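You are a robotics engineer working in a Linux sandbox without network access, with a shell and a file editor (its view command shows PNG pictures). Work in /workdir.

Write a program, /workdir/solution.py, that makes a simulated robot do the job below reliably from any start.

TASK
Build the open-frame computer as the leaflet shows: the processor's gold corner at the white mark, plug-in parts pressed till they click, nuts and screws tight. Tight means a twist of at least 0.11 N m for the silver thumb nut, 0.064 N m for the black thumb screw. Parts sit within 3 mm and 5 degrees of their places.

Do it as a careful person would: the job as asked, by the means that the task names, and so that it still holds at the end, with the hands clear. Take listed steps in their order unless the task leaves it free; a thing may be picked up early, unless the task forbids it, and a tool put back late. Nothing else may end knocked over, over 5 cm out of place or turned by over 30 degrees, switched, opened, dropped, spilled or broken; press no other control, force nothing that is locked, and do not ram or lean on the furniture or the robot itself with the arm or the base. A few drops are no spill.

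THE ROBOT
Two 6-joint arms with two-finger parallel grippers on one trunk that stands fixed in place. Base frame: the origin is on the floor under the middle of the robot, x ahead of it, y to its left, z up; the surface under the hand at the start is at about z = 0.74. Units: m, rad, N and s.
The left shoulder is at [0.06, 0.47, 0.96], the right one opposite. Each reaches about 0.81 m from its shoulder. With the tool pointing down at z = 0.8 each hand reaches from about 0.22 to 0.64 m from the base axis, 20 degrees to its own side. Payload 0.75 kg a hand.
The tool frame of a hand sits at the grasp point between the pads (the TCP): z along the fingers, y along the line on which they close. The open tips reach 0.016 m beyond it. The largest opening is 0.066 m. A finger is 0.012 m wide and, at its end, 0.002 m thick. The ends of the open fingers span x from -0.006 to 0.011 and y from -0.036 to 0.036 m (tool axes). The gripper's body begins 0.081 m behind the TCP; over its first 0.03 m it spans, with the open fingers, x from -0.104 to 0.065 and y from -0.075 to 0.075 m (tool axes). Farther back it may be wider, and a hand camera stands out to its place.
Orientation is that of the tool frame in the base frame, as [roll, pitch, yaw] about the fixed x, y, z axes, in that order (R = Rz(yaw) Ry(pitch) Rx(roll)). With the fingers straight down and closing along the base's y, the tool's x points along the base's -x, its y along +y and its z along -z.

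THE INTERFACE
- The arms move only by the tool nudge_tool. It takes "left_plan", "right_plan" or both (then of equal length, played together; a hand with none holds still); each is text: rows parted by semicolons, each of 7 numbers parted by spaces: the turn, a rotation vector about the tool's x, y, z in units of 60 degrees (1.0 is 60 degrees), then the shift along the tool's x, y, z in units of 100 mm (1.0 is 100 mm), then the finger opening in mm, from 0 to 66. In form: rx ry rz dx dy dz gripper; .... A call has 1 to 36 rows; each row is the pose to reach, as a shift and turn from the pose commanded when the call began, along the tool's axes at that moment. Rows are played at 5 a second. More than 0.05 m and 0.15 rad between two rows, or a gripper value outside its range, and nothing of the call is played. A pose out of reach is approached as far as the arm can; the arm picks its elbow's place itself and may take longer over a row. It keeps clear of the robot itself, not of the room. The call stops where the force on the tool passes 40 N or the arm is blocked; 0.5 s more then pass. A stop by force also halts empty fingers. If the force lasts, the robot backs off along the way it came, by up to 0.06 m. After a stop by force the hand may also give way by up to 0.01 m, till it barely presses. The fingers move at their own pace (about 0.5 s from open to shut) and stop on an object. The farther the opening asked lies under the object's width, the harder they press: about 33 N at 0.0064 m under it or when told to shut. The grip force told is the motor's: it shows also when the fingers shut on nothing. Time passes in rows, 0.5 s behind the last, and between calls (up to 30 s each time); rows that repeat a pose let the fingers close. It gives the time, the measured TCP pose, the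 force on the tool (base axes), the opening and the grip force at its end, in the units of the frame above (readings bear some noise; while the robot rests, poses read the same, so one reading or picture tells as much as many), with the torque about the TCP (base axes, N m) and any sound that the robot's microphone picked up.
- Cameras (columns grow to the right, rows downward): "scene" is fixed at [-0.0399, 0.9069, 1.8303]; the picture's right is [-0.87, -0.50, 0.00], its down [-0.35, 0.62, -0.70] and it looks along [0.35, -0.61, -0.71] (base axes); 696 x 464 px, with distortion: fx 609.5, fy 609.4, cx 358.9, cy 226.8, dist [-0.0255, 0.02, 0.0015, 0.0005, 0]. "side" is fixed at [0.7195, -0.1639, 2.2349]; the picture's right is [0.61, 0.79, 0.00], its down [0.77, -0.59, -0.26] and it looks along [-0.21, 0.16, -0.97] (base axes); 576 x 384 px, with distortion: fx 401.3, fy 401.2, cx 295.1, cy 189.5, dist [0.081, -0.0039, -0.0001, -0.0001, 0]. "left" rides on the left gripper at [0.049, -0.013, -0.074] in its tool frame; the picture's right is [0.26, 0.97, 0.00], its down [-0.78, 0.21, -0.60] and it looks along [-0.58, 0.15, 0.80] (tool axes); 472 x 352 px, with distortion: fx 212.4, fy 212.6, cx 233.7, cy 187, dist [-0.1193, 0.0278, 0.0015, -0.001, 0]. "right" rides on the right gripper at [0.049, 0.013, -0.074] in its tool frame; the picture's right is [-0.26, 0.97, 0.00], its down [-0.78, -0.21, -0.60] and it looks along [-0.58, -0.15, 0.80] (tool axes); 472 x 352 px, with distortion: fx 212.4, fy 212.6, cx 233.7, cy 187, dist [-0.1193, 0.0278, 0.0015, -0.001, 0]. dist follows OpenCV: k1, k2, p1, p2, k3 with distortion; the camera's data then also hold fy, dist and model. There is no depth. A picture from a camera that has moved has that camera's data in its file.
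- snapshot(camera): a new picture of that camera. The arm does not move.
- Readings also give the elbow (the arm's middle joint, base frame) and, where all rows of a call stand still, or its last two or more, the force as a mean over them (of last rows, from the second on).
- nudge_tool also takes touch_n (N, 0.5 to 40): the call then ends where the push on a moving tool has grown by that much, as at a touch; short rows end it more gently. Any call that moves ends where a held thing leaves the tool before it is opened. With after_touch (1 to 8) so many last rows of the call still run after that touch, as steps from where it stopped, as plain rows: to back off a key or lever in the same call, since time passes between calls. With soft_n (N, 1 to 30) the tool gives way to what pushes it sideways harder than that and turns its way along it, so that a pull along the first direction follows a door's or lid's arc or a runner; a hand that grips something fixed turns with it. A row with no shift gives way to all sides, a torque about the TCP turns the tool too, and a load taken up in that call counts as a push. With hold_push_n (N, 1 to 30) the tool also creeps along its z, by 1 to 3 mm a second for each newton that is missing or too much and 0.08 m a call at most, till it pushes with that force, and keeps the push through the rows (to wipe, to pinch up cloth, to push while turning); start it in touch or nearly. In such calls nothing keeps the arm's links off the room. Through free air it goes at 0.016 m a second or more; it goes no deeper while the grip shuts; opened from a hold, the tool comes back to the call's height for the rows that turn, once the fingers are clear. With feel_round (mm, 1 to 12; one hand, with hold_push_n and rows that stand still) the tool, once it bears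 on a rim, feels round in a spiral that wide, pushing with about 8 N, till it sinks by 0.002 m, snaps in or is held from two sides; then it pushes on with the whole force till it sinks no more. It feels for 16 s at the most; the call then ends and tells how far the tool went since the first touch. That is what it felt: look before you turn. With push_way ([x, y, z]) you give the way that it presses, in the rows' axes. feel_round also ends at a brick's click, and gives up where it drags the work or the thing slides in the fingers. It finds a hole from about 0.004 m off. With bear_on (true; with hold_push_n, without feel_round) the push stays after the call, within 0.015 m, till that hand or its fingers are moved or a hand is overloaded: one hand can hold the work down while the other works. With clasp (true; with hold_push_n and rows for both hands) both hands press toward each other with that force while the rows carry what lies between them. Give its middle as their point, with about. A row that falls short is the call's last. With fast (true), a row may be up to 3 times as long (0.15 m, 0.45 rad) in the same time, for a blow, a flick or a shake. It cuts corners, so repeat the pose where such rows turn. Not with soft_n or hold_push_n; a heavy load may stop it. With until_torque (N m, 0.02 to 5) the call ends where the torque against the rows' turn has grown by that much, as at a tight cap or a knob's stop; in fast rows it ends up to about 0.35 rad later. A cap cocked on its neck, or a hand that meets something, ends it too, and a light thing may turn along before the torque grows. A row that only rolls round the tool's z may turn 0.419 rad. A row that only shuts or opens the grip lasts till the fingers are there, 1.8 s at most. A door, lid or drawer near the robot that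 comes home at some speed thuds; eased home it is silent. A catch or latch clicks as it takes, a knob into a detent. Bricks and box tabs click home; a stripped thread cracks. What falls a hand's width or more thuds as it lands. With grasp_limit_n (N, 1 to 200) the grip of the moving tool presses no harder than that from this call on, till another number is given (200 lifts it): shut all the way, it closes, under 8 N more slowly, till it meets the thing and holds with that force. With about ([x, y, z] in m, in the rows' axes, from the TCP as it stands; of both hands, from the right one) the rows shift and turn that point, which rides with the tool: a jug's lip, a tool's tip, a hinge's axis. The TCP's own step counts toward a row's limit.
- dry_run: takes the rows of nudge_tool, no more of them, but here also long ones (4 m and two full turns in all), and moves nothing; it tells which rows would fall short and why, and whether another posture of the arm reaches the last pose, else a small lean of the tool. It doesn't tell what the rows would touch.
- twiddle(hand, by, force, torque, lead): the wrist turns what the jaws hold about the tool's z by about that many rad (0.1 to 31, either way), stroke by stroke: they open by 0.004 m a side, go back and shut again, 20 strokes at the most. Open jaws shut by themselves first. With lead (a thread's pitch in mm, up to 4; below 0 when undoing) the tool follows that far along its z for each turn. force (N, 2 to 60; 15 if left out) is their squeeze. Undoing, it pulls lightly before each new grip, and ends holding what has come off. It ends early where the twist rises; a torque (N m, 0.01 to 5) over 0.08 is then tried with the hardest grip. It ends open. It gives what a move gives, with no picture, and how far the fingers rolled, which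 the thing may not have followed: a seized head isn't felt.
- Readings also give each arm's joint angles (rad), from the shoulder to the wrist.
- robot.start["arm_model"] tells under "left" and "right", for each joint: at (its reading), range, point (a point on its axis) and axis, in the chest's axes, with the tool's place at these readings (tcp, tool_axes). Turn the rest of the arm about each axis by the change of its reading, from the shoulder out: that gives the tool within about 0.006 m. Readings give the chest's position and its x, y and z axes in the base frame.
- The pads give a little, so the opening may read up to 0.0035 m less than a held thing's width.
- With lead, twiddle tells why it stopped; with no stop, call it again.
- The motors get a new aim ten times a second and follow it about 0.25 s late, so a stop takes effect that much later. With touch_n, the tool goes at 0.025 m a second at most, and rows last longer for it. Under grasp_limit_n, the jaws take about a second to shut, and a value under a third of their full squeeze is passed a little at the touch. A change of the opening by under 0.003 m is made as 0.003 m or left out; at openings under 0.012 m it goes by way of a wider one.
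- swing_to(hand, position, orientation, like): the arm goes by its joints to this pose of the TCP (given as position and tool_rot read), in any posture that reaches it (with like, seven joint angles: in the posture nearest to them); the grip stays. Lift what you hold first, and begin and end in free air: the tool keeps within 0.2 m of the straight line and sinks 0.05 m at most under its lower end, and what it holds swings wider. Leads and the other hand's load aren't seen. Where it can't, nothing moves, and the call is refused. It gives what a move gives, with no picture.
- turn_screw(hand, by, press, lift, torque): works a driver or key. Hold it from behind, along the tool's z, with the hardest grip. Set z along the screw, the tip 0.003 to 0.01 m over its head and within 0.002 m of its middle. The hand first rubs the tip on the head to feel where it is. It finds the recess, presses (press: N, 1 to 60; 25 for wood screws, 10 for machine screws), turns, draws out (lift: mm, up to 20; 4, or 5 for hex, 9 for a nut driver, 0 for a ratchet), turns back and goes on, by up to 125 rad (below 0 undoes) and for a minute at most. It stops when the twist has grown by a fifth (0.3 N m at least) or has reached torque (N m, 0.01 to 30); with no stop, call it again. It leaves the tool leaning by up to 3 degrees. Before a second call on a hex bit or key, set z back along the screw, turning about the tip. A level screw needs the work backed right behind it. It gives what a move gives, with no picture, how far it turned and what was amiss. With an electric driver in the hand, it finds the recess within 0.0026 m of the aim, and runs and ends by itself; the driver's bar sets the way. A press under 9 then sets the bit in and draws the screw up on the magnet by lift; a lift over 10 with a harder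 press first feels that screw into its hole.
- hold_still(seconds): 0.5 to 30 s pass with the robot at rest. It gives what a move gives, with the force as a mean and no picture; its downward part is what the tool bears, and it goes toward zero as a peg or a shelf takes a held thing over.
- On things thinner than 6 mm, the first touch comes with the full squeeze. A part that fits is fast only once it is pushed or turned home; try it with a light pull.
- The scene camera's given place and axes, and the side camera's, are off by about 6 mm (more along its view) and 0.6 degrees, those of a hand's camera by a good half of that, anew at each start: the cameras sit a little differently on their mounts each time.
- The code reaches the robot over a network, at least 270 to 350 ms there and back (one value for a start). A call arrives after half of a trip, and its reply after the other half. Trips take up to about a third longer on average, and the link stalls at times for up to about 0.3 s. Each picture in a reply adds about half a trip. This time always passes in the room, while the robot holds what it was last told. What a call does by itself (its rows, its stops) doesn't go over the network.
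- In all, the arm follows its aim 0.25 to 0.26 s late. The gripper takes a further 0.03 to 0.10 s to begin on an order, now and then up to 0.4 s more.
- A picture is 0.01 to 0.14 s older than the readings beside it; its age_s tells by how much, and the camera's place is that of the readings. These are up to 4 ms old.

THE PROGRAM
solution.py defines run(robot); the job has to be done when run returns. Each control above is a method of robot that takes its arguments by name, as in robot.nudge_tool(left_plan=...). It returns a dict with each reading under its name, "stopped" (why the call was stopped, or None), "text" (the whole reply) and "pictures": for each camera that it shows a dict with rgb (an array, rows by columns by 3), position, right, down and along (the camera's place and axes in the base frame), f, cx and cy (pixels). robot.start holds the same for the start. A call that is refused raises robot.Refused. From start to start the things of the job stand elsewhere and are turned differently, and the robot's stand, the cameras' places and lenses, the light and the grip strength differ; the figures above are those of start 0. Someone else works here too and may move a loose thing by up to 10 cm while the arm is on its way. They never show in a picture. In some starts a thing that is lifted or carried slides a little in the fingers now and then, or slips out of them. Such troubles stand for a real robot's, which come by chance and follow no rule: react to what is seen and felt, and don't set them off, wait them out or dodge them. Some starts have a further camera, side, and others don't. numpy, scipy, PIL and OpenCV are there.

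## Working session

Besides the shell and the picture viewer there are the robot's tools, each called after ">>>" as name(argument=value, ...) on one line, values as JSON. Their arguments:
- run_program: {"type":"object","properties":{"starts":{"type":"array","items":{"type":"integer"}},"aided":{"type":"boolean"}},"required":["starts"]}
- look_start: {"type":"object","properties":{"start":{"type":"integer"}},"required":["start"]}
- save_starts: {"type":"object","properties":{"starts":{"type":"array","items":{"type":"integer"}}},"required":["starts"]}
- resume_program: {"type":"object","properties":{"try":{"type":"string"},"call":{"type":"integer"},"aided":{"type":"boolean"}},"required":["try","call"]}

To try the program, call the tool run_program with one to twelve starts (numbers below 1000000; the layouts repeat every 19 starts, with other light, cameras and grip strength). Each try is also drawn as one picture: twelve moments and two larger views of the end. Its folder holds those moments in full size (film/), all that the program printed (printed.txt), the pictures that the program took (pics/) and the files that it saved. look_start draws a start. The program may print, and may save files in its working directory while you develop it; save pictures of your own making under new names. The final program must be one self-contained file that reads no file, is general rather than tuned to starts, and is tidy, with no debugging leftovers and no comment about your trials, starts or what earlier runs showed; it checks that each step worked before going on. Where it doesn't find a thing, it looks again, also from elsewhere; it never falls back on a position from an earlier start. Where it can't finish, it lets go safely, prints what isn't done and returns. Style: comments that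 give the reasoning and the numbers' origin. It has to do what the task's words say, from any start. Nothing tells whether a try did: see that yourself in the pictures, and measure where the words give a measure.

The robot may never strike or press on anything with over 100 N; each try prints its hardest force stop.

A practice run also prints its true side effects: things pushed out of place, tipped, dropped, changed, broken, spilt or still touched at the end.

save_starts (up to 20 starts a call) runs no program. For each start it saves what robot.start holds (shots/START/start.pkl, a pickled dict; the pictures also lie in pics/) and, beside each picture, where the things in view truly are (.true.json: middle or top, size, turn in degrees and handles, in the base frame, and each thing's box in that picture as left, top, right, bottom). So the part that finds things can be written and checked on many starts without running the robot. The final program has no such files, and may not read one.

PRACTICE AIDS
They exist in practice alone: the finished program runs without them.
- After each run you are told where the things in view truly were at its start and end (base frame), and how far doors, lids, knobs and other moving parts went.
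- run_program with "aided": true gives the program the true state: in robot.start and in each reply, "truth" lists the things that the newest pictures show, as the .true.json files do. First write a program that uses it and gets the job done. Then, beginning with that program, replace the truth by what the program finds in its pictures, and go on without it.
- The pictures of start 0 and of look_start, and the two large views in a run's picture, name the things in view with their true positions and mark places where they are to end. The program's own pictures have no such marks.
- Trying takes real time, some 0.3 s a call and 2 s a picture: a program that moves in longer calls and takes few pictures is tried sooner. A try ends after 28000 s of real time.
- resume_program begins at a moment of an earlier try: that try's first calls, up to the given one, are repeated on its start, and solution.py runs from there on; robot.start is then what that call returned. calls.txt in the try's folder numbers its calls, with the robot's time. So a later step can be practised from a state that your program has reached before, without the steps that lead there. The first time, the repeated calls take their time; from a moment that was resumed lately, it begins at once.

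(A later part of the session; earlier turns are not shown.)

```bash
cd /workdir; cat src/f_arm.py src/g_bench.py src/h_moves.py
```

```text
# ----------------------------------------------------------------------------------------------
# An arm: its kinematics, where its hand truly is, and how to make its soft joints go somewhere.
# ----------------------------------------------------------------------------------------------

class Arm:
    # From robot.start['arm_model']: the upper arm is 0.3 m long with a 0.0595 m crank, the forearm
    # 0.3 m, and the TCP lies 0.2 m beyond the wrist. The joints are waist, shoulder, elbow, forearm
    # roll, wrist bend and wrist roll.
    UPPER, CRANK, FORE, HAND = np.hypot(0.0595, 0.3), np.arctan2(0.0595, 0.3), 0.3, 0.2
    OPEN = 66 * MM
    # Their ranges, less a margin; the elbow and the wrist are also kept from going straight.
    LOW = np.array([-1.9, -1.7, 0.5, -2.95, 0.25, -2.95])
    HIGH = np.array([1.9, 1.15, 2.9, 2.95, 2.1, 2.95])
    # Measured on the joints (rad): how far each gives for 1 N m, and the half width of its friction.
    # The signs let the joints' shares of a wobble largely cancel at the hand.
    GIVE = np.array([9, 7, 9, 25, 22, 55]) * 1e-3
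    FRICTION = np.array([8, 18, -18, -10, 10, -10]) * 1e-3
    # Fitted to the rest positions across the workspace: each joint's sag for the upper arm, forearm and hand.
    SAG = np.array([[0, 52, 0, 0, 0, 0], [0, 43, 37, 0, 0, 0], [0, 3, 4, 8.5, 6.7, 0]]) * 1e-3

    def __init__(self, robot, side, belief):
        self.robot, self.side, self.belief = robot, side, belief
        self.sign = 1 if side == 'left' else -1
        self.shoulder = np.array([0.06, 0.47 * self.sign, 0.96])
        self.held, self.reply = None, robot.start
        self.q = self.ik(self.reading())
        self.width, self.opening = robot.start[side + '_width'], self.OPEN
        # The readings are off mainly by a steady angle at each joint; the rest changes with the posture.
        self.offsets = belief.new(np.zeros(6), np.diag((np.array([1.2, 1.2, 1.2, 2.5, 1.8, 2.5]) * DEG) ** 2))
        self.rest = belief.new(np.zeros(6), REST)
        self.mount = belief.new(inv(self.reading()) @ camera_pose(robot.start['pictures'][side]), spread(3, 0.4))
        self.command = self.fk(self.q - self.sag(self.q))

    def links(self, q):
        """For joint angles: the turns of the waist, the forearm, the rolled forearm and the tool; the elbow, the wrist."""
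        q = np.moveaxis(q, -1, 0)
        waist = spin(2, q[0])
        fore = waist @ spin(1, q[1] + q[2])
        rolled = fore @ spin(2, q[3])
        elbow = self.shoulder + (waist @ spin(1, q[1] + self.CRANK))[..., 2] * self.UPPER
        return waist, fore, rolled, rolled @ spin(1, q[4]) @ spin(2, q[5]), elbow, elbow + fore[..., 2] * self.FORE

    def fk(self, q):
        *_, tool, _, wrist = self.links(q)
        return pose(tool, wrist + tool[..., 2] * self.HAND)

    def ik(self, T):
        """The elbow-up posture; a pose out of reach gets a straight elbow, which is outside LOW."""
        w = T[..., :3, 3] - T[..., :3, 2] * self.HAND - self.shoulder
        bend = np.arccos(np.clip(((w ** 2).sum(-1) - self.UPPER ** 2 - self.FORE ** 2) / (2 * self.UPPER * self.FORE), -1, 1))
        heading = np.arctan2(w[..., 1], w[..., 0])
        lean = (np.arctan2(np.hypot(w[..., 0], w[..., 1]), w[..., 2])
                - np.arctan2(self.FORE * np.sin(bend), self.UPPER + self.FORE * np.cos(bend)))
        M = (spin(2, heading) @ spin(1, lean + bend)).swapaxes(-1, -2) @ T[..., :3, :3]
        return np.stack([heading, lean - self.CRANK, bend + self.CRANK, np.arctan2(M[..., 1, 2], M[..., 0, 2]),
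                         np.arccos(np.clip(M[..., 2, 2], -1, 1)), np.arctan2(M[..., 2, 1], -M[..., 2, 0])], -1)

    def jacobian(self, q):
        waist, fore, rolled, tool, elbow, wrist = self.links(q)
        axes = np.array([Z, waist[:, 1], waist[:, 1], fore[:, 2], rolled[:, 1], tool[:, 2]])
        levers = wrist + tool[:, 2] * self.HAND - [self.shoulder, self.shoulder, elbow, wrist, wrist, wrist]
        return np.vstack([np.cross(axes, levers).T, axes.T])

    def leeway(self, q):
        return np.minimum(q - self.LOW, self.HIGH - q).min(-1)

    def reading(self):
        return pose(Rotation.from_euler('xyz', self.reply[self.side + '_tool_rot']).as_matrix(),
                    self.reply[self.side + '_position'])

    def hand_at(self, q):
        """Where the hand truly is when the joints read q."""
        return changed(self.fk(q + self.offsets.value), self.rest.value)

    def joints_for(self, hand):
        return self.ik(changed(hand, -self.rest.value)) - self.offsets.value

    @property
    def hand(self):
        return self.hand_at(self.q)

    def errors(self, q):
        """How the hand's true pose depends on the filter's errors."""
        return self.jacobian(q) @ self.offsets.J + self.rest.J

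    def carried(self, estimate, q):
        """The same for something that rides with the hand."""
        R = self.hand_at(q)[:3, :3]
        return lever(R @ estimate.value[:3, 3]) @ self.errors(q) + both(R) @ estimate.J

    def take(self, reply):
        """Takes in new readings. The unsteady part of the error is a new one after some 0.15 m or 0.6 rad."""
        before, self.reply = self.fk(self.q), reply
        self.q, self.width = self.ik(self.reading()), reply[self.side + '_width']
        step = change(before, self.reading())
        kept = np.exp(-norm(step[:3]) / 0.15 - norm(step[3:]) / 0.6)
        self.belief.redefine(self.rest, self.rest.value * kept, self.rest.J * kept, REST * (1 - kept ** 2))
        if self.held:
            self.belief.loosen(self.held.estimate, spread(0.5, 0.7) * (1 - kept))

    def sag(self, q):
        """How far the joints rest beyond their command, under the weight of the arm and of what it holds."""
        *_, tool, elbow, wrist = self.links(q)
        J = self.jacobian(q)
        moments = np.cross([elbow - self.shoulder, wrist - elbow, tool[:, 2]], -Z) @ J[3:]
        sag = (self.SAG * moments).sum(0)
        if self.held:
            weight = -Z * 9.81 * self.held.part.mass
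            arm = tool @ apply(self.held.estimate.value, self.held.part.centre)
            sag += self.GIVE * (J.T @ np.r_[weight, np.cross(arm, weight)])
        return sag

    def wobbling(self, rows, size, fade=6):
        """The rows with a wobble that fades out after them. It shakes each joint to the middle of its friction."""
        sizes = np.r_[np.ones(len(rows)), 1 - np.arange(1, fade + 1) / fade] * size
        return [*rows, *[rows[-1]] * fade] + self.FRICTION * (sizes * (-1) ** np.arange(len(sizes)))[:, None]

    def resync(self, share=1.0):
        """After a wobble in free air the joints rest at their command plus the sag, which tells what the command is."""
        self.command = changed(self.command, share * change(self.command, self.fk(self.q - self.sag(self.q))))

    def play(self, joints, opening=None, **options):
        """Sends commanded joint angles as rows, 36 to a call."""
        self.opening = self.opening if opening is None else opening
        poses = self.fk(np.array(joints))
        for first in range(0, len(poses), 36):
            steps = inv(self.command) @ poses[first:first + 36]
            rows = np.c_[turn_of(steps[:, :3, :3]) / (60 * DEG), steps[:, :3, 3] / 0.1, [round(self.opening / MM, 2)] * len(steps)]
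            plan = '; '.join(' '.join(f'{number:.6f}' for number in row) for row in rows)
            self.take(self.robot.nudge_tool(**{self.side + '_plan': plan}, **options))
            self.command = self.command @ steps[-1]
            if self.reply['stopped']:
                self.command = self.reading()
                return False
        return True


# ----------------------------------------------------------------------------------------------
# The bench: what lies where, as the hands' cameras have seen it.
# ----------------------------------------------------------------------------------------------

class Thing:
    def __init__(self, name, belief):
        self.name, self.kind = name, name.rstrip(' 12')
        self.estimate = belief.new(np.eye(4), 0)  # in the base frame; in the tool frame while an arm holds it
        self.found, self.arm = False, None

    @property
    def part(self):
        return PARTS[self.kind]

    @property
    def T(self):
        return self.arm.hand @ self.estimate.value if self.arm else self.estimate.value

    @property
    def J(self):
        return self.arm.carried(self.estimate, self.arm.q) if self.arm else self.estimate.J


class Bench:
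    def __init__(self, robot):
        self.robot, self.belief = robot, Filter()
        self.arms = [Arm(robot, side, self.belief) for side in ('left', 'right')]
        names = [kind + number for kind in PARTS for number in ((' 1', ' 2') if kind in ('nut', 'memory', 'screw') else ('',))]
        self.things = {name: Thing(name, self.belief) for name in names}

    def view(self, arm, picture=None):
        view = View(picture or self.robot.snapshot(camera=arm.side)['pictures'][arm.side])
        view.arm, view.q, view.postures = arm, arm.q, [(each, each.q, each.width) for each in self.arms]
        return self.refresh(view)

    def refresh(self, view):
        """Gives a view the latest poses: of its camera, and of every known shape but its own hand's body."""
        view.T = view.arm.hand_at(view.q) @ view.arm.mount.value
        view.scene = {'table': (TABLE_TOP, np.eye(4)), 'stand': (STAND, np.eye(4))}
        view.scene.update({name: (thing.part.shape, thing.T) for name, thing in self.things.items() if thing.found})
        for arm, q, width in view.postures:
            view.scene[arm.side + ' fingers'] = (fingers(round(width / MM * 2) / 2), arm.hand_at(q))
            if arm is not view.arm:
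                view.scene['other hand'] = (BODY, arm.hand_at(q))
        return view

    def fit(self, view, name, J):
        """Fits a shape whose pose has the errors J; returns the fit and the means to take it into the filter."""
        T = self.refresh(view).scene[name][1]
        carry = lever(T[:3, 3] - view.T[:3, 3])
        J = J - carry @ view.arm.carried(view.arm.mount, view.q)
        # The filter no longer holds the unsteady error of a hand that has moved on since the picture.
        cov = self.belief.doubt(J) + FIT + (0 if view.q is view.arm.q else 2 * carry @ REST @ carry.T)
        fit = Fit(view, name, T, cov)
        return fit, lambda: self.belief.update(J, cov, change(T, fit.T), fit.info)

    def track(self, thing, view, least=0.16):
        """Corrects a thing's pose by a view, if it fits there; returns the fit."""
        fit, accept = self.fit(view, thing.name, thing.J)
        if fit.quality > least:
            accept()
        return fit

    def track_fingers(self, view):
        """The fingers in a hand's own picture tell how its camera sits."""
        fit, accept = self.fit(view, view.arm.side + ' fingers', view.arm.errors(view.q))
        if fit.quality > 0.2:
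            accept()
        return fit

    def put(self, thing, T, cov, J=None):
        """Says where a loose thing is."""
        thing.found = True
        self.belief.redefine(thing.estimate, T, thing.estimate.J * 0 if J is None else J, cov)

    def put_on(self, thing, base, local, cov):
        T = base.T @ local
        self.put(thing, T, cov, lever(T[:3, 3] - base.T[:3, 3]) @ base.J)


# ----------------------------------------------------------------------------------------------
# Moving about: what is free, a way there, and rows that the soft joints follow closely.
# ----------------------------------------------------------------------------------------------

class Trouble(Exception):
    """A step did not work."""


LINK = Shape(rod('hand', (0, 0), 38, (-30, 330), sides=8))


@functools.lru_cache(maxsize=8)
def hand_cloud(opening_mm):
    """Points on the hand, each with the room that it needs: the fingertips none, the far parts more."""
    finger = Shape(FINGER + PAD)
    tip, root = finger.cloud(4 * MM), finger.cloud(10 * MM)
    one = np.vstack([tip[tip[:, 2] > 0], root[root[:, 2] <= 0]]) + Y * opening_mm / 2 * MM
    points = np.vstack([one, one * [1, -1, 1], BODY.cloud(22 * MM)])
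    return points, np.clip(-points[:, 2] * 0.06, 0, 8 * MM)


def effort(q):
    """A price for a posture: the arm is clumsy with a nearly straight elbow or wrist, and near its limits."""
    leeway = np.minimum(q - Arm.LOW, Arm.HIGH - q)
    return np.where(leeway.min(-1) > 0, np.exp(-np.maximum(leeway, 0) / 0.25) @ [1, 1, 1.5, 1, 1.5, 1], np.inf)


def travel(a, b):
    """About how many seconds lie between two postures."""
    return (np.abs(b - a) * [2.2, 2, 1.6, 1.4, 1.4, 1.4]).max(-1)


class Mover(Bench):
    SAFE = 18 * MM  # the room kept on the way, where the ends allow it

    def __init__(self, robot):
        super().__init__(robot)
        self.floor = TABLE + 0.15  # nothing on the bench is taller; lowered once the bench has been seen

    def obstacles(self, arm, skip=(), other=True):
        found = [(STAND, np.eye(4))] + [(t.part.shape, t.T) for t in self.things.values() if t.found and t.arm is not arm and t not in skip]
        if other:
            other = self.arms[arm is self.arms[0]]
            *_, elbow, wrist = other.links(other.q)
            found += [(BODY, other.hand), (fingers(round(other.width / MM)), other.hand),
                      *((LINK, pose(aligning(Z, b - a), a)) for a, b in ((other.shoulder, elbow), (elbow, wrist)))]
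        return found

    def room(self, points, needs, obstacles):
        """For each set of points: the least gap, less what each point needs, to the table and the obstacles."""
        flat = points.reshape(-1, 3).astype(np.float32)
        # There may be a wall beyond the ends of the stand.
        gap = np.minimum(np.minimum(flat[:, 2] - self.floor, 0.635 - np.abs(flat[:, 1])), Shape.REACH)
        for shape, T in obstacles:
            corners = apply(T, shape.outline)
            low, high = corners.min(0) - Shape.REACH, corners.max(0) + Shape.REACH
            near = np.nonzero(flat[:, 2] < high[2])[0]
            near = near[((flat[near] > low) & (flat[near] < high)).all(1)]
            if len(near):
                gap[near] = np.minimum(gap[near], shape.gap(apply(inv(T), flat[near])))
        return (gap.reshape(points.shape[:-1]) - needs).min(-1)

    def hand_room(self, arm, q, opening, obstacles, load=None):
        """The same for the arm in each of these postures; load is more points that ride with the hand."""
        points, needs = hand_cloud(round(opening / MM))
        if load is not None:
            points, needs = np.vstack([points, load]), np.r_[needs, np.zeros(len(load))]
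        points = apply(arm.hand_at(q), points)
        *_, elbow, wrist = arm.links(q)
        forearm = elbow[:, None] + np.linspace(0.3, 1, 8)[:, None] * (wrist - elbow)[:, None]
        # The hand must also miss its own upper arm.
        upper = (elbow - arm.shoulder)[:, None]
        offset = points[:, ::4] - arm.shoulder
        along = np.clip((offset * upper).sum(2, keepdims=True) / arm.UPPER ** 2, 0, 1)
        return np.minimum.reduce([self.room(points, needs, obstacles), self.room(forearm, 0, obstacles) * 3 - 60 * MM,
                                  np.linalg.norm(offset - along * upper, axis=2).min(1) - 60 * MM])

    def path_room(self, arm, path):
        load = apply(arm.held.estimate.value, arm.held.part.cloud) if arm.held else None
        return self.hand_room(arm, path, arm.width, self.obstacles(arm), load)

    @staticmethod
    def through(postures, seconds=0.06):
        """Postures close together along straight lines in the joints."""
        return np.vstack([postures[:1]] + [np.linspace(a, b, int(travel(a, b) / seconds) + 2)[1:]
                                           for a, b in zip(postures, postures[1:])])

    def is_free(self, arm, postures, end_rooms):
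        for seconds in (0.35, 0.06):
            path = self.through(postures, seconds)
            gone = np.r_[0, np.cumsum(travel(path[:-1], path[1:]))] * 0.03
            wanted = np.minimum(np.minimum(end_rooms[0] + gone, end_rooms[1] + gone[-1] - gone) - 2 * MM, self.SAFE)
            if (self.path_room(arm, path) < wanted).any():
                return False
        return True

    @staticmethod
    def raised(arm, q, height):
        """The same pose higher up, and nearer to the shoulder as far as the reach calls for."""
        T = moved(arm.fk(q), Z * height)
        inward = unit((arm.shoulder - T[:3, 3]) * [1, 1, 0])
        options = arm.ik(moved(T, np.arange(0, 0.2, 0.01)[:, None] * inward))
        return np.clip(options[np.argmax(options[:, 2] > arm.LOW[2])], arm.LOW, arm.HIGH)

    def route(self, arm, goal):
        """Postures to pass on a free way to the goal: straight, else over the top, else by a random detour."""
        end_rooms = self.path_room(arm, np.array([arm.q, goal]))
        if self.is_free(arm, [arm.q, goal], end_rooms):
            return [arm.q, goal]
        ways = [[arm.q, self.raised(arm, arm.q, a), self.raised(arm, goal, b), goal]
                for a, b in itertools.product((0, 0.03, 0.07, 0.12, 0.2), repeat=2)]
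        ways.sort(key=lambda way: travel(np.array(way[:-1]), np.array(way[1:])).sum())
        for _ in range(60):
            a, b = self.raised(arm, arm.q, RANDOM.uniform(0, 0.2)), self.raised(arm, goal, RANDOM.uniform(0, 0.2))
            middle = self.raised(arm, (a + b) / 2 + RANDOM.normal(size=6) * [0.4, 0.2, 0.2, 0.5, 0.4, 0.5], RANDOM.uniform(0, 0.2))
            ways.append([arm.q, a, middle, b, goal])
        for way in ways:
            if self.is_free(arm, way, end_rooms):
                return way
        raise Trouble('no free way for the arm')

    def follow(self, arm, path, speeds, opening=None, wobble=0):
        """Plays a fine path at these speeds (m a row). Each joint is led by its friction in the way that it goes."""
        poses = arm.fk(path)
        shift = np.linalg.norm(np.diff(poses[:, :3, 3], axis=0), axis=1)
        angle = np.linalg.norm(turn_of(poses[1:, :3, :3] @ poses[:-1, :3, :3].swapaxes(1, 2)), axis=1)
        time = np.maximum(np.maximum(shift / speeds, angle / np.minimum(0.11, speeds * 6)), travel(path[:-1], path[1:]) / 0.25)
        time = np.r_[0, np.cumsum(time + 1e-6)]
        ticks = np.linspace(0, time[-1], int(time[-1]) + 2)
        rows = np.stack([np.interp(ticks, time, joint) for joint in path.T], 1)
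        lead = np.tanh(np.diff(rows, axis=0) / 1.5e-3) * np.abs(arm.FRICTION) * 0.75
        rows = [q - arm.sag(q) for q in rows[1:]]
        if wobble:
            rows = arm.wobbling(rows, wobble)
        else:
            rows = [*(rows + lead), rows[-1] + lead[-1], rows[-1]]
        return arm.play(rows, opening)

    def go(self, arm, goal, opening=None):
        """To a posture by a free way, slower where there is little room."""
        path = self.through(self.route(arm, goal))
        speeds = np.clip(self.path_room(arm, path)[1:] * 1.8, 10 * MM, 40 * MM)
        if not self.follow(arm, path, speeds, opening):
            raise Trouble('the arm was stopped on its way: ' + arm.reply['stopped'])

    def park(self, arm):
        """Folds an arm up over its own end of the bench."""
        goal = np.array([0.0, -0.55, 1.9, 0.0, 1.5, 0.0])
        if travel(arm.q, goal) > 0.1:
            self.go(arm, goal)

    def clear_for(self, arm, *places):
        """Takes the other arm away if it is near these places."""
        other = self.arms[arm is self.arms[0]]
        if not other.held and min(norm((other.hand[:3, 3] - place)[:2]) for place in places) < 0.33:
            self.park(other)

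    def note(self, *words):
        pass

    def slide(self, arm, hand, speed=12 * MM, opening=None, wobble=0):
        """Takes the hand straight to a pose."""
        step = change(arm.hand, hand)
        shares = np.linspace(0, 1, 3 + int(norm(step[:3]) / (4 * MM) + norm(step[3:]) / 0.03))
        path = arm.joints_for(changed(arm.hand, shares[:, None] * step))
        if arm.leeway(path).min() < -0.15:
            raise Trouble('a straight move is out of reach')
        return self.follow(arm, path, speed, opening, wobble)

    def viewpoint(self, arm, target, distance, elevations=(75, 60, 45), points=None, price=None, skip=None):
        """A posture that shows the target in the half of the picture that the fingers leave free."""
        azimuth, elevation, roll = (a.ravel() * DEG for a in np.meshgrid(np.arange(0, 360, 20), elevations, np.arange(0, 360, 20)))
        R = spin(2, azimuth) @ spin(1, np.pi / 2 + elevation) @ spin(2, roll)
        cameras = pose(R @ aligning([0, -0.25, 1], Z), target - R[..., 2] * distance)
        q = arm.joints_for(cameras @ inv(arm.mount.value))
        cost = effort(q) + 0.3 * travel(arm.q, q) + 0.3 * (elevations[0] * DEG - elevation) + (price(cameras) if price else 0)
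        obstacles, best = self.obstacles(arm, [skip]), None
        order = np.argsort(cost)[:np.isfinite(cost).sum()]
        for first in range(0, len(order), 30):
            batch = order[first:first + 30]
            for k in batch[self.path_room(arm, q[batch]) > 15 * MM]:
                hidden = 0 if points is None else self.hidden(cameras[k, :3, 3], points, obstacles)
                if best is None or cost[k] + 4 * hidden < best[0]:
                    best = cost[k] + 4 * hidden, q[k]
            if best and (best[0] < cost[batch[-1]] or first > 200):
                break
        if best is None:
            raise Trouble('no place to look from')
        return best[1]

    @staticmethod
    def hidden(eye, points, obstacles):
        """The share of the points that an eye cannot see."""
        covered = np.zeros(len(points), bool)
        for shape, T in obstacles:
            hit, depth, *_ = shape.cast(apply(inv(T), eye), (points - eye) @ T[:3, :3])
            covered[hit[depth < 0.96]] = True
        return covered.mean()
```

```bash
cd /workdir; cat src/i_find.py src/j_hand.py; cat dev/wrap.py dev/x2.py dev/show.py dev/build.py
```

```text
# ----------------------------------------------------------------------------------------------
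# Finding things.
# ----------------------------------------------------------------------------------------------

# Where each part stands in its holder, if it is there.
HOLDERS = {
    'processor': ('left tray', at(-115, 55, 14)), 'heat shield': ('left tray', at(-55, 55, 6)),
    'memory 1': ('left tray', at(-50, -40, 6)), 'memory 2': ('left tray', at(-50, -88, 6)),
    'disk': ('left tray', at(100, -75, 6)), 'socket frame': ('right tray', at(-50, 45, 14)),
    'sound card': ('right tray', at(20.1, -8.2, 7)), 'fan': ('left tray', at(10, 50, 6)),
    'cooler': ('left tray', at(114.5, 50, 6)), 'graphics card': ('right tray', at(90.6, 23.9, 7))}


@functools.cache
def as_sought(name):
    """A holder is plain grey, so it is sought together with the parts that are always in it."""
    solids = PARTS[name].shape.solids
    for other, (holder, T) in list(HOLDERS.items())[:7]:
        if holder == name:
            solids = solids + placed(PARTS[other.rstrip(' 12')].shape.solids, T[:3, 3] / MM)
    return Part(Shape(solids)) if name.endswith('tray') else PARTS[name]


Guess = collections.namedtuple('Guess', 'merit T belief')


class Finder(Mover):
    GOOD = 0.38  # the merit of a right guess is 0.4 to 0.75, that of a wrong one mostly under 0.35

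    def evidence(self, views):
        return [Evidence(self.refresh(view)) for view in views]

    def oddness(self, thing):
        """From 0 to 2: how far a loose thing is from lying as it can, and how deep it is in something else."""
        tilt = np.arccos(np.clip((thing.part.rests @ (thing.T @ thing.part.likes)[:, 2, :3].T).max(), -1, 1))
        points = apply(thing.T, thing.part.cloud)
        gaps = [points[:, 2] - TABLE, *(t.part.shape.gap(apply(inv(t.T), points))
                                        for t in self.things.values() if t.found and t is not thing)]
        return np.clip(tilt / (25 * DEG) - 0.3, 0, 1) + np.clip(abs(np.min(gaps)) / (6 * MM) - 0.5, 0, 1)

    def weigh(self, thing, evidence, T, cov, J=None):
        """Tries a pose in the views that show most of it. Its merit is mainly the share of edges that fit."""
        before, shape = self.belief.saved(), thing.part.shape
        self.put(thing, T, cov, J)
        seen = np.array([e.score(shape, T[None])[1][0] for e in evidence])
        fits = [self.track(thing, evidence[k].view, 0.1) for k in np.argsort(-seen)[:3] if seen[k] >= 0.15 * seen.max()]
        gain, pixels = np.sum([e.score(shape, (e.T @ inv(self.refresh(e.view).T) @ thing.T)[None]) for e in evidence], 0)[:, 0]
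        edges = sum(fit.quality * fit.weight for fit in fits) / (sum(fit.weight for fit in fits) + 10)
        merit = edges + 0.06 * gain / (pixels + 30) - (0.1 * self.oddness(thing) if thing.part.loose else 0)
        guess = Guess(merit, thing.T, self.belief.saved())
        self.belief.restore(before)
        thing.found = False
        return guess

    def guesses(self, thing, evidence, places, count=6):
        """Poses near these places, the best first."""
        part = as_sought(thing.kind)
        if part.loose:
            yaws, cov = np.arange(0, 360, 15), spread(0.1 * part.shape.radius / MM + 1.5, 9)
        else:  # These stand flat on the table and roughly face the robot.
            yaws, cov = np.arange(-45, 46, 15), spread(np.array([20, 20, 0.3]), np.array([0.1, 0.1, 5]))
        found = sorted((search(part, evidence, place, count, yaws) for place in places), key=lambda poses: -poses[0][0])
        poses = [T for rank, poses in enumerate(found) for _, T in poses[:max(1, count - 3 * rank)]]
        return sorted((self.weigh(thing, evidence, T, cov) for T in poses), key=lambda guess: -guess.merit)

    def adopt(self, thing, guess, least):
        if guess.merit > least:
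            self.belief.restore(guess.belief)
            thing.found = True
        return thing.found

    def in_holder(self, thing):
        holder, local = HOLDERS[thing.name]
        holder = self.things[holder]
        return holder.T @ local, spread(1.2, 1.5), lever(holder.T[:3, :3] @ local[:3, 3]) @ holder.J

    def glance(self, arm, *things):
        """A picture from where the hand is. The fixed things in it tell where that is; then the named things are fitted."""
        view = self.view(arm)
        for name in ('frame', 'left tray', 'right tray'):
            if self.things[name].found:
                self.track(self.things[name], view, 0.3)
        view.fits = [self.track(thing, view) for thing in things]
        return view

    def look(self, target, distance, elevations=(75, 60, 45), points=None, earlier=(), arms=None, skip=None):
        """Looks at a place with the hand that is better placed, and from another side than in the earlier views."""
        def price(cameras):
            ways = -cameras[:, :3, 2]
            return sum(2.5 * np.exp((ways @ -view.T[:3, 2] - 1) / 0.12) for view in earlier)

        for arm in arms or sorted(self.arms, key=lambda arm: norm(arm.shoulder - target)):
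            if not arm.held:
                with contextlib.suppress(Trouble):
                    self.clear_for(arm, target)
                    self.go(arm, self.viewpoint(arm, target, distance, elevations, points, price, skip), arm.OPEN)
                    return self.glance(arm)
        raise Trouble('no place to look from')

    def seek(self, thing, region, views=()):
        """Finds a loose thing: from afar, then from near by and from other sides until one pose clearly wins."""
        thing.found, views, part = False, list(views), thing.part
        distance = np.clip(0.115 + 1.5 * part.shape.radius, 0, 0.27)
        low, high = np.array(region)
        spots = (low + (high - low) * share for share in itertools.cycle([(0.5, 0.5), (0.3, 0.8), (0.7, 0.2), (0.3, 0.2), (0.7, 0.8)]))
        for attempt in range(11):
            guesses, near = [], []
            if views:
                evidence = self.evidence(views[-4:])
                guesses = self.guesses(thing, evidence, seeds(part.shape, evidence, region, 3 if part.shape.radius > 0.03 else 5))
            if guesses:
                best = guesses[0]
                middle = apply(best.T, part.shape.centre)
                near = [view for view in views if hasattr(view, 'aim') and norm(view.aim - middle) < 0.02 + part.shape.radius / 2]
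                rival = max((g.merit for g in guesses if apart(part, g.T, best.T) > 0.45), default=0)
                self.note('seek', thing.name, attempt, best.merit, rival, len(near), middle, best.T[2, :3])
                if near and best.merit - rival > (0.12, 0.06, 0)[min(len(near), 3) - 1] and self.adopt(thing, best, self.GOOD - 0.02 * len(near)):
                    return
            if guesses and best.merit > 0.2 and len(near) < 3:
                # While the hand goes there, the guess stands in as an obstacle.
                self.put(thing, best.T, spread(5, 5))
                points = apply(best.T, part.cloud[::7])
                views.append(self.look(middle, distance, points=points[points[:, 2] > middle[2]], earlier=near, skip=thing))
                views[-1].aim, thing.found = middle, False
            else:
                views.append(self.look(np.r_[next(spots), TABLE], 0.27, (80, 65), earlier=views[-2:]))
        raise Trouble(f'the {thing.kind} was not found')

    def find_fixed(self, name, region, views, least):
        thing = self.things[name]
        for attempt in range(4):
            evidence = self.evidence(views[-4:])
            guesses = self.guesses(thing, evidence, seeds(as_sought(name).shape, evidence, region, 2), 5)
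            if guesses and self.adopt(thing, guesses[0], least):
                return
            views.append(self.look(np.r_[np.mean(region, 0), TABLE], 0.36, (70, 55), earlier=views[-2:]))
        raise Trouble(f'the {name} was not found')

    def survey(self):
        """Looks over the bench from above the tallest thing, and finds everything on it."""
        views = {arm: [self.view(arm, self.robot.start['pictures'][arm.side])] for arm in self.arms}
        for arm in self.arms:
            self.track_fingers(views[arm][0])
            views[arm].append(self.look(np.array([0.41, 0.06 * arm.sign, TABLE]), 0.36, (70, 60), arms=[arm]))
            self.track_fingers(views[arm][1])
            if arm.side == 'left':
                self.find_fixed('frame', ((0.25, -0.25), (0.6, 0.25)), views[arm], 0.5)
            middle = apply(self.things['frame'].T, FRAME.centre)[:2]
            for shift, distance, elevations in (((0, 0.31), 0.36, (80, 70)), ((0.17, 0.33), 0.34, (65, 55))):
                views[arm].append(self.look(np.r_[middle + shift * np.array([1, arm.sign]), TABLE], distance, elevations, arms=[arm]))
            beside = middle + [0, 0.31 * arm.sign]
            self.find_fixed(arm.side + ' tray', (beside - 0.12, beside + 0.12), views[arm], 0.42)
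            evidence = self.evidence(views[arm][1:])
            for name, (holder, _) in HOLDERS.items():
                if holder == arm.side + ' tray':
                    self.adopt(self.things[name], self.weigh(self.things[name], evidence, *self.in_holder(self.things[name])), 0.22)
        left, right = self.arms
        for name, region, arm, least in (('leaflet', ((0.6, -0.5), (0.9, 0.1)), right, 0.8), ('cloth', ((0.6, -0.1), (0.95, 0.5)), left, 0.2)):
            with contextlib.suppress(Trouble):
                self.find_fixed(name, region, views[arm][:], least)
        for thing in sorted(self.things.values(), key=lambda thing: -thing.part.shape.radius):
            if thing.part.loose and not thing.found:
                if thing.part.shape.radius < 0.03:
                    self.floor = TABLE
                arm = self.arms[HOLDERS.get(thing.name, ['right'])[0].startswith('right')]
                self.seek(thing, self.home_region(thing), views[arm])
        self.floor = TABLE

    def home_region(self, thing):
        """Round the holder that a part belongs to, as far as it may have tumbled."""
        holder, local = HOLDERS.get(thing.name, ('right tray', at(-120, 0, 0)))
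        place = (self.things[holder].T @ local)[:2, 3]
        reach = (0.2, 0.2) if thing.name in HOLDERS else (0.13, 0.22)
        return np.maximum(place - reach, (0.17, -0.6)), np.minimum(place + reach, (0.8, 0.6))


# ----------------------------------------------------------------------------------------------
# Taking a part and setting it down.
# ----------------------------------------------------------------------------------------------

Leg = collections.namedtuple('Leg', 'cost arm grip width opening goal')


def backed(hand, distance):
    return hand @ pose(p=-Z * distance)


class Handler(Finder):
    BACK = 45 * MM  # a hand comes and leaves along its fingers by this much

    def grip_costs(self, arm, part, T):
        """For a part at poses T (n): the hand's poses and a price for each grip (n x grips), by reach alone."""
        hands = T[:, None] @ part.grips
        cost = sum(effort(arm.joints_for(h)) for h in (hands, backed(hands, self.BACK), moved(hands, Z * 45 * MM))) / 3
        return hands, cost + 2 * np.maximum(hands[..., 2, 2] + 0.5, 0)

    def grip_room(self, arm, hand, width, obstacles, margins):
        """The widest of some openings that fits at a grip, and the room that it leaves."""
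        q = arm.joints_for(np.array([backed(hand, d) for d in (0, 8 * MM, 20 * MM, self.BACK)]))
        rooms = [(self.hand_room(arm, q, opening, obstacles).min(), opening)
                 for opening in np.minimum(width + 2 * MM * np.array(margins), arm.OPEN)]
        return max(rooms, key=lambda r: min(r[0], 3 * MM) + 0.1 * r[1])

    def legs(self, thing, start, goals, arms, count=1):
        """The cheapest ways to take a thing at one pose and let go of it at one of some others."""
        part, options, found = thing.part, [], []
        for arm in arms:
            hands, take = self.grip_costs(arm, part, start[None])
            ends, give = self.grip_costs(arm, part, goals)
            cost = take + give + part.prices
            options += [(cost[g, k], arm, k, g, hands[0, k], ends[g, k]) for g, k in zip(*np.nonzero(np.isfinite(cost)))]

        @functools.cache
        def obstacles(arm):
            return self.obstacles(arm, [thing], other=False)

        takes = {}
        for cost, arm, k, g, hand, end in sorted(options, key=lambda o: o[0])[:1500]:
            if len(found) >= count and found[count - 1].cost < cost:
                break
            if (arm, k) not in takes:
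                takes[arm, k] = self.grip_room(arm, hand, part.widths[k], obstacles(arm) + [(part.shape, start)], (10, 7, 5))
            room, opening = takes[arm, k]
            if room > -0.5 * MM:
                rooms = np.array([room, self.grip_room(arm, end, part.widths[k], obstacles(arm), (4,))[0]])
                if rooms[1] > -MM:
                    found.append(Leg(cost + np.exp(-rooms / (2 * MM)).sum(), arm, part.grips[k], part.widths[k], opening, goals[g]))
                    found.sort(key=lambda leg: leg.cost)
        return found[:count]

    def settle(self, arm, wanted, things, tolerance, tries=4):
        """Brings the hand to the pose wanted(), which gets better known with each look at these things."""
        for _ in range(tries):
            self.slide(arm, wanted(), wobble=1.6)
            arm.resync(0.7)
            view = self.glance(arm, *things)
            off = change(arm.hand, wanted())
            self.note('settle', off[:3] / MM, off[3:] / DEG, [(fit.quality, fit.weight) for fit in view.fits])
            if norm(off[:3] * [1, 1, 0.5]) + 0.03 * norm(off[3:]) < tolerance:
                break
        return view

    def fingers_to(self, arm, opening, rows=2):
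        arm.play([arm.ik(arm.command)] * rows, opening)

    def pick(self, thing, leg):
        arm = leg.arm
        self.clear_for(arm, thing.T[:3, 3], leg.goal[:3, 3])
        self.go(arm, arm.joints_for(backed(thing.T @ leg.grip, self.BACK)), arm.OPEN)
        view = self.glance(arm, thing)
        self.note('before', view.fits[0].quality)
        if view.fits[0].quality < 0.16:
            raise Trouble(f'the {thing.kind} is not where it was')
        arm.opening = leg.opening
        depth = 16 * MM - apply(inv(leg.grip), thing.part.cloud)[:, 2].clip(-0.01).min()
        self.settle(arm, lambda: backed(thing.T @ leg.grip, depth + 4 * MM), [thing], 1.5 * MM, 2)
        self.settle(arm, lambda: thing.T @ leg.grip, [thing], 1.2 * MM, 2)
        self.fingers_to(arm, max(leg.width - 9 * MM, 0), 4)
        self.note('shut', arm.width, leg.width)
        if not -4.5 * MM < arm.width - leg.width < 2.5 * MM:
            raise Trouble(f'the fingers missed the {thing.kind}')
        self.attach(thing, arm, leg.grip)
        self.slide(arm, moved(arm.hand, Z * self.lift(thing)), 10 * MM)
        self.note('lifted', arm.width, self.glance(arm, thing).fits[0].quality, change(inv(leg.grip), thing.estimate.value) / np.repeat([MM, DEG], 3))

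    def lift(self, thing):
        """How far a thing has to rise to be free of what is round it."""
        heights = np.arange(20, 65, 5) * MM
        points = apply(moved(thing.T, heights[:, None] * Z), thing.part.cloud)
        rooms = self.room(points, 0, self.obstacles(thing.arm or self.arms[0], [thing], other=False))
        return heights[np.argmax(np.minimum(rooms, 12 * MM))]

    def attach(self, thing, arm, grip):
        """From here on the thing rides with the hand. Shutting has turned its faces to the pads and centred it."""
        hand, T = arm.hand, thing.T
        J = both(hand[:3, :3].T) @ (thing.J - lever(T[:3, 3] - hand[:3, 3]) @ arm.errors(arm.q))
        local = inv(hand) @ T
        face = (local @ grip)[:3, 1]
        local = turned(local, turn_of(aligning(face, Y)), np.zeros(3))
        local = moved(local, -Y * (local @ grip)[1, 3])
        about = lever(local[:3, 3])
        keep = about @ np.diag([1, 0, 1, 0, 1, 0]) @ np.linalg.inv(about)
        self.belief.redefine(thing.estimate, local, keep @ J, about @ spread(np.array([1, 0.4, 1]), np.array([1.2, 3, 1.2])) @ about.T)
        thing.arm, arm.held = arm, thing

    def detach(self, arm):
        thing = arm.held
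        self.put(thing, thing.T, spread(1.5, 2), thing.J)
        thing.arm = arm.held = None

    def hand_for(self, arm, T):
        """The hand's pose that puts what it holds at T."""
        return T @ inv(arm.held.estimate.value)

    def push(self, arm, hand, forces, point, wobble=1.2):
        """Aims at a pose and leans beyond it, so that the soft joints give these forces (one a row) through a point."""
        q = arm.joints_for(hand)
        forces = np.array(forces, float)
        wrenches = np.c_[forces, np.cross(point - hand[:3, 3], forces)]
        rows = q - arm.sag(q) + wrenches @ arm.jacobian(q) * arm.GIVE
        return arm.play(arm.wobbling(rows, wobble, 3) if wobble else rows)


# ---- development wrapper ----
import pickle, os, time, traceback, glob, json
START = int(os.getcwd().split('start')[-1].split('_')[0]) if 'start' in os.getcwd() else -1
def fmt(w):
    if isinstance(w, (float, np.floating)): return '%.3g' % w
    if isinstance(w, (list, tuple, np.ndarray)): return '[' + ' '.join(fmt(x) if not isinstance(x, (float, np.floating)) else '%g' % round(float(x), 3 if np.abs(np.array(w, float)).max() < 1 else 1) for x in w) + ']'
    return str(w)
class Tap:
    def __init__(s, robot):
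        s.robot, s.start, s.n, s.t = robot, robot.start, 0, robot.start['t']
        s.log = open('log.txt', 'w'); s.calls = open('calls.pkl', 'wb'); s.Refused = getattr(robot, 'Refused', Exception); s.truth = {}
    def __getattr__(s, name):
        def call(**kw):
            r = getattr(s.robot, name)(**kw); s.n += 1; s.t = r.get('t') or s.t; s.last = r
            for t in r.get('truth') or []:
                if isinstance(t, dict): s.truth.setdefault(t['name'], []).append((s.t, t))
            extra = [l for l in r.get('text', '').split('\n') if l and not l.startswith(('t:', 'left', 'right', 'chest'))]
            if name != 'snapshot' and (extra or r.get('stopped')): s.say('  *', name, r.get('stopped'), ' / '.join(extra)[:400])
            pickle.dump((s.n, name, kw, {k: v for k, v in r.items() if k != 'pictures'}), s.calls); s.calls.flush()
            return r
        return call
    def say(s, *w): s.log.write('%d %.0f ' % (s.n, s.t) + ' '.join(fmt(x) for x in w) + '\n'); s.log.flush()
def snapshot_state(B):
    return dict(belief=B.belief.saved(), floor=B.floor, things={k: (t.found, t.arm and t.arm.side, {a: b for a, b in vars(t).items() if a not in ('estimate', 'arm', 'found')}) for k, t in B.things.items()},
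                arms=[{a: b for a, b in vars(arm).items() if isinstance(b, (np.ndarray, float, int))} for arm in B.arms])
def restore_state(B, st):
    B.belief.restore(st['belief']); B.floor = st['floor']
    for arm, d in zip(B.arms, st['arms']): vars(arm).update(d); arm.held = None
    for k, (f, side, d) in st['things'].items():
        t = B.things[k]; vars(t).update(d); t.found = f; t.arm = side and B.arms[side == 'right']
        if t.arm: t.arm.held = t
def make(cls, robot):
    tap = Tap(robot); resumed = robot.start['t'] > 0; os.makedirs('/workdir/states', exist_ok=True)
    if resumed: tap.start = pickle.load(open(f'/workdir/shots/{START % 19}/start.pkl', 'rb'))
    class Dev(cls):
        def note(s, *w): tap.say(*w)
        def view(s, arm, picture=None):
            picture = picture or s.robot.snapshot(camera=arm.side)['pictures'][arm.side]
            pickle.dump(dict(n=tap.n, side=arm.side, pic=picture, state=snapshot_state(s)), views); views.flush()
            return super().view(arm, picture)
        def mark(s, label):
            s.fingers_to(s.arms[0], s.arms[0].opening, 1)
            pickle.dump((label, snapshot_state(s)), open(f'/workdir/states/{START}_{tap.t:.1f}.pkl', 'wb')); tap.say('MARK', label)
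    views = open('views.pkl', 'wb'); B = Dev(tap); B.label = None; B.tap = tap
    if resumed:
        f = min(glob.glob(f'/workdir/states/{START}_*.pkl'), key=lambda f: abs(float(f.split('_')[-1][:-4]) - robot.start['t']))
        B.label, st = pickle.load(open(f, 'rb')); restore_state(B, st); tap.say('resumed', f, B.label)
        for arm in B.arms: arm.reply = robot.start
    return B
SEATS = {'processor': (at(0, 0, 21.2), 2.8), 'socket frame': (at(0, 0, 23.8), 13), 'heat shield': (at(53, 0, 21.3), 3.4), 'memory 1': (at(5, 92.2, 19), 6), 'memory 2': (at(5, 118.2, 19), 6),
         'sound card': (at(153, -39.8, 18.6), 7.2), 'disk': (at(115, 166.1, 9), 20.4)}
def install(B, name, force):
    th = B.things[name]; fr = B.things['frame']; seat, entry = SEATS[name]
    goals = fr.T @ seat @ th.part.likes
    leg, = B.legs(th, th.T, goals, B.arms); arm = leg.arm; local = inv(fr.T) @ leg.goal
    B.note('LEG', name, arm.side, leg.cost, leg.opening, (th.T @ leg.grip)[:3, 2], (th.T @ leg.grip)[:3, 0])
    B.pick(th, leg)
    want = lambda h: B.hand_for(arm, moved(fr.T @ local, Z * h * MM))
    def rel(tag): B.note(tag, change(fr.T @ local, th.T) / np.repeat([MM, DEG], 3), arm.reply[arm.side + '_contact_force'], arm.width * 1e3)
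    B.go(arm, arm.joints_for(want(entry + 25))); B.glance(arm, th); rel('over')
    B.settle(arm, lambda: want(entry + 4), [th], 0.7 * MM); rel('hover')
    B.slide(arm, want(0), 3 * MM, wobble=1.2); rel('down')
    last = 0
    for f in force:
        B.push(arm, want(0), np.linspace(last, f, 4)[1:, None] * -Z, th.T[:3, 3]); rel('push %d' % f); last = f
    B.glance(arm, th); rel('seen')
    B.push(arm, arm.hand, np.linspace(last, 0, 4)[1:, None] * -Z, th.T[:3, 3]); rel('relaxed')
    B.fingers_to(arm, min(leg.width + 10 * MM, arm.OPEN)); B.detach(arm)
    B.slide(arm, backed(arm.hand, B.BACK)); v = B.glance(arm, th); rel('after %.2f' % v.fits[0].quality)
def run(robot):
    B = make(Handler, robot)
    try:
        if not B.label: B.survey(); B.mark('surveyed')
        for name, force in (('processor', [3, 6]), ('socket frame', [3, 6]), ('heat shield', [4, 10, 16, 22]), ('memory 1', [4, 10, 16, 22, 28]), ('sound card', [4, 10, 16, 22, 28]), ('disk', [4, 10, 16, 22, 28])):
            install(B, name, force); B.mark(name)
    except Exception: B.note(traceback.format_exc()); print(traceback.format_exc()[-300:])
"""show.py RUN n,n,n [names] [half] : pictures of a run with the fitted models"""
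from replay import *
from mock import Mock
import os
S=build.load('z'); _c=os.getcwd(); os.chdir('/tmp'); exec(open('/workdir/dev/wrap.py').read(),S.__dict__); os.chdir(_c)
import replay; replay.S=S
def records(f):
    with open(f,'rb') as h:
        while True:
            try: yield pickle.load(h)
            except EOFError: return
def rundir(r): return r if os.path.isdir(r) else glob.glob(f'/workdir/runs/*{r.split("_")[0]}_start{r.split("_")[1]}')[0]
def views(r): return {v['n']:v for v in records(rundir(r)+'/views.pkl')}
def calls(r): return {c[0]:c for c in records(rundir(r)+'/calls.pkl')}
def bench(r,rec,cls=None):
    B=(cls or getattr(S,'Builder',S.Handler))(Mock(int(rundir(r).split('start')[-1].split('_')[0])%19)); S.restore_state(B,rec['state']); return B,B.arms[rec['side']=='right']
def zoomed(v,p,names,half=.05,size=380):
    px,d=v.project(np.array(p)); r=half*v.f/d; sc=size/2/r; k=4 if sc>3 else 2
    im=overlay(v,names,k) if names else cv2.resize((255*(v.rgb/255.)**(1/1.4)).astype(np.uint8),None,fx=k,fy=k,interpolation=cv2.INTER_CUBIC); c=(px+.5)*k
    return np.ascontiguousarray(cv2.warpAffine(im,np.array([[sc/k,0,size/2-c[0]*sc/k],[0,sc/k,size/2-c[1]*sc/k]]),(size,size))[::-1,::-1])
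def grid(ims,cols=4):
    ims=list(ims)
    while len(ims)%cols and len(ims)>cols: ims.append(ims[0]*0)
    save(np.vstack([np.hstack(ims[i:i+cols]) for i in range(0,len(ims),cols)]))
def label(im,t): cv2.putText(im,str(t),(4,16),0,.55,(255,255,0),1); return im
def truths(r,name):
    for n,c in calls(r).items():
        for t in c[3].get('truth') or []:
            if name in t['name']: yield n,t['centre'],t['yaw'],t['tilt']
if __name__=='__main__':
    ims=[]; names=sys.argv[2].split(','); half=float(sys.argv[3])/1000
    for spec in sys.argv[1].split('+'):
        r,ns=spec.split(':'); V=views(r)
        for n in map(int,ns.split(',')):
            B,arm=bench(r,V[n]); B.robot.snapshot=lambda camera:{'pictures':{camera:V[n]['pic']}}
            th=[B.things[k] for k in names]; v=B.refresh(B.glance(arm,*[t for t in th if t.found]))
            nm=[k for k in names if k in v.scene] if len(sys.argv)<5 else []
            ims.append(label(zoomed(v,S.apply(th[0].T,th[0].part.shape.centre),nm,half) if half else np.ascontiguousarray(overlay(v,nm or [arm.side+' fingers'],1)[::-1,::-1][40:-40,40:-40]),f'{r} {n}'))
    grid(ims,4 if half else 3)
"""concatenate the sources into one module"""
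import sys,glob,types
def text(files): return ''.join(open(f).read() for f in files)
def load(upto='z'):
    m=types.ModuleType('S'); 
    for f in sorted(glob.glob('/workdir/src/*.py')):
        if f.split('/')[-1][0]<=upto: exec(compile(open(f).read(),f,'exec'),m.__dict__)
    return m
if __name__=='__main__':
    open('/workdir/solution.py','w').write(text(sorted(glob.glob('/workdir/src/*.py'))+sys.argv[1:]))
```

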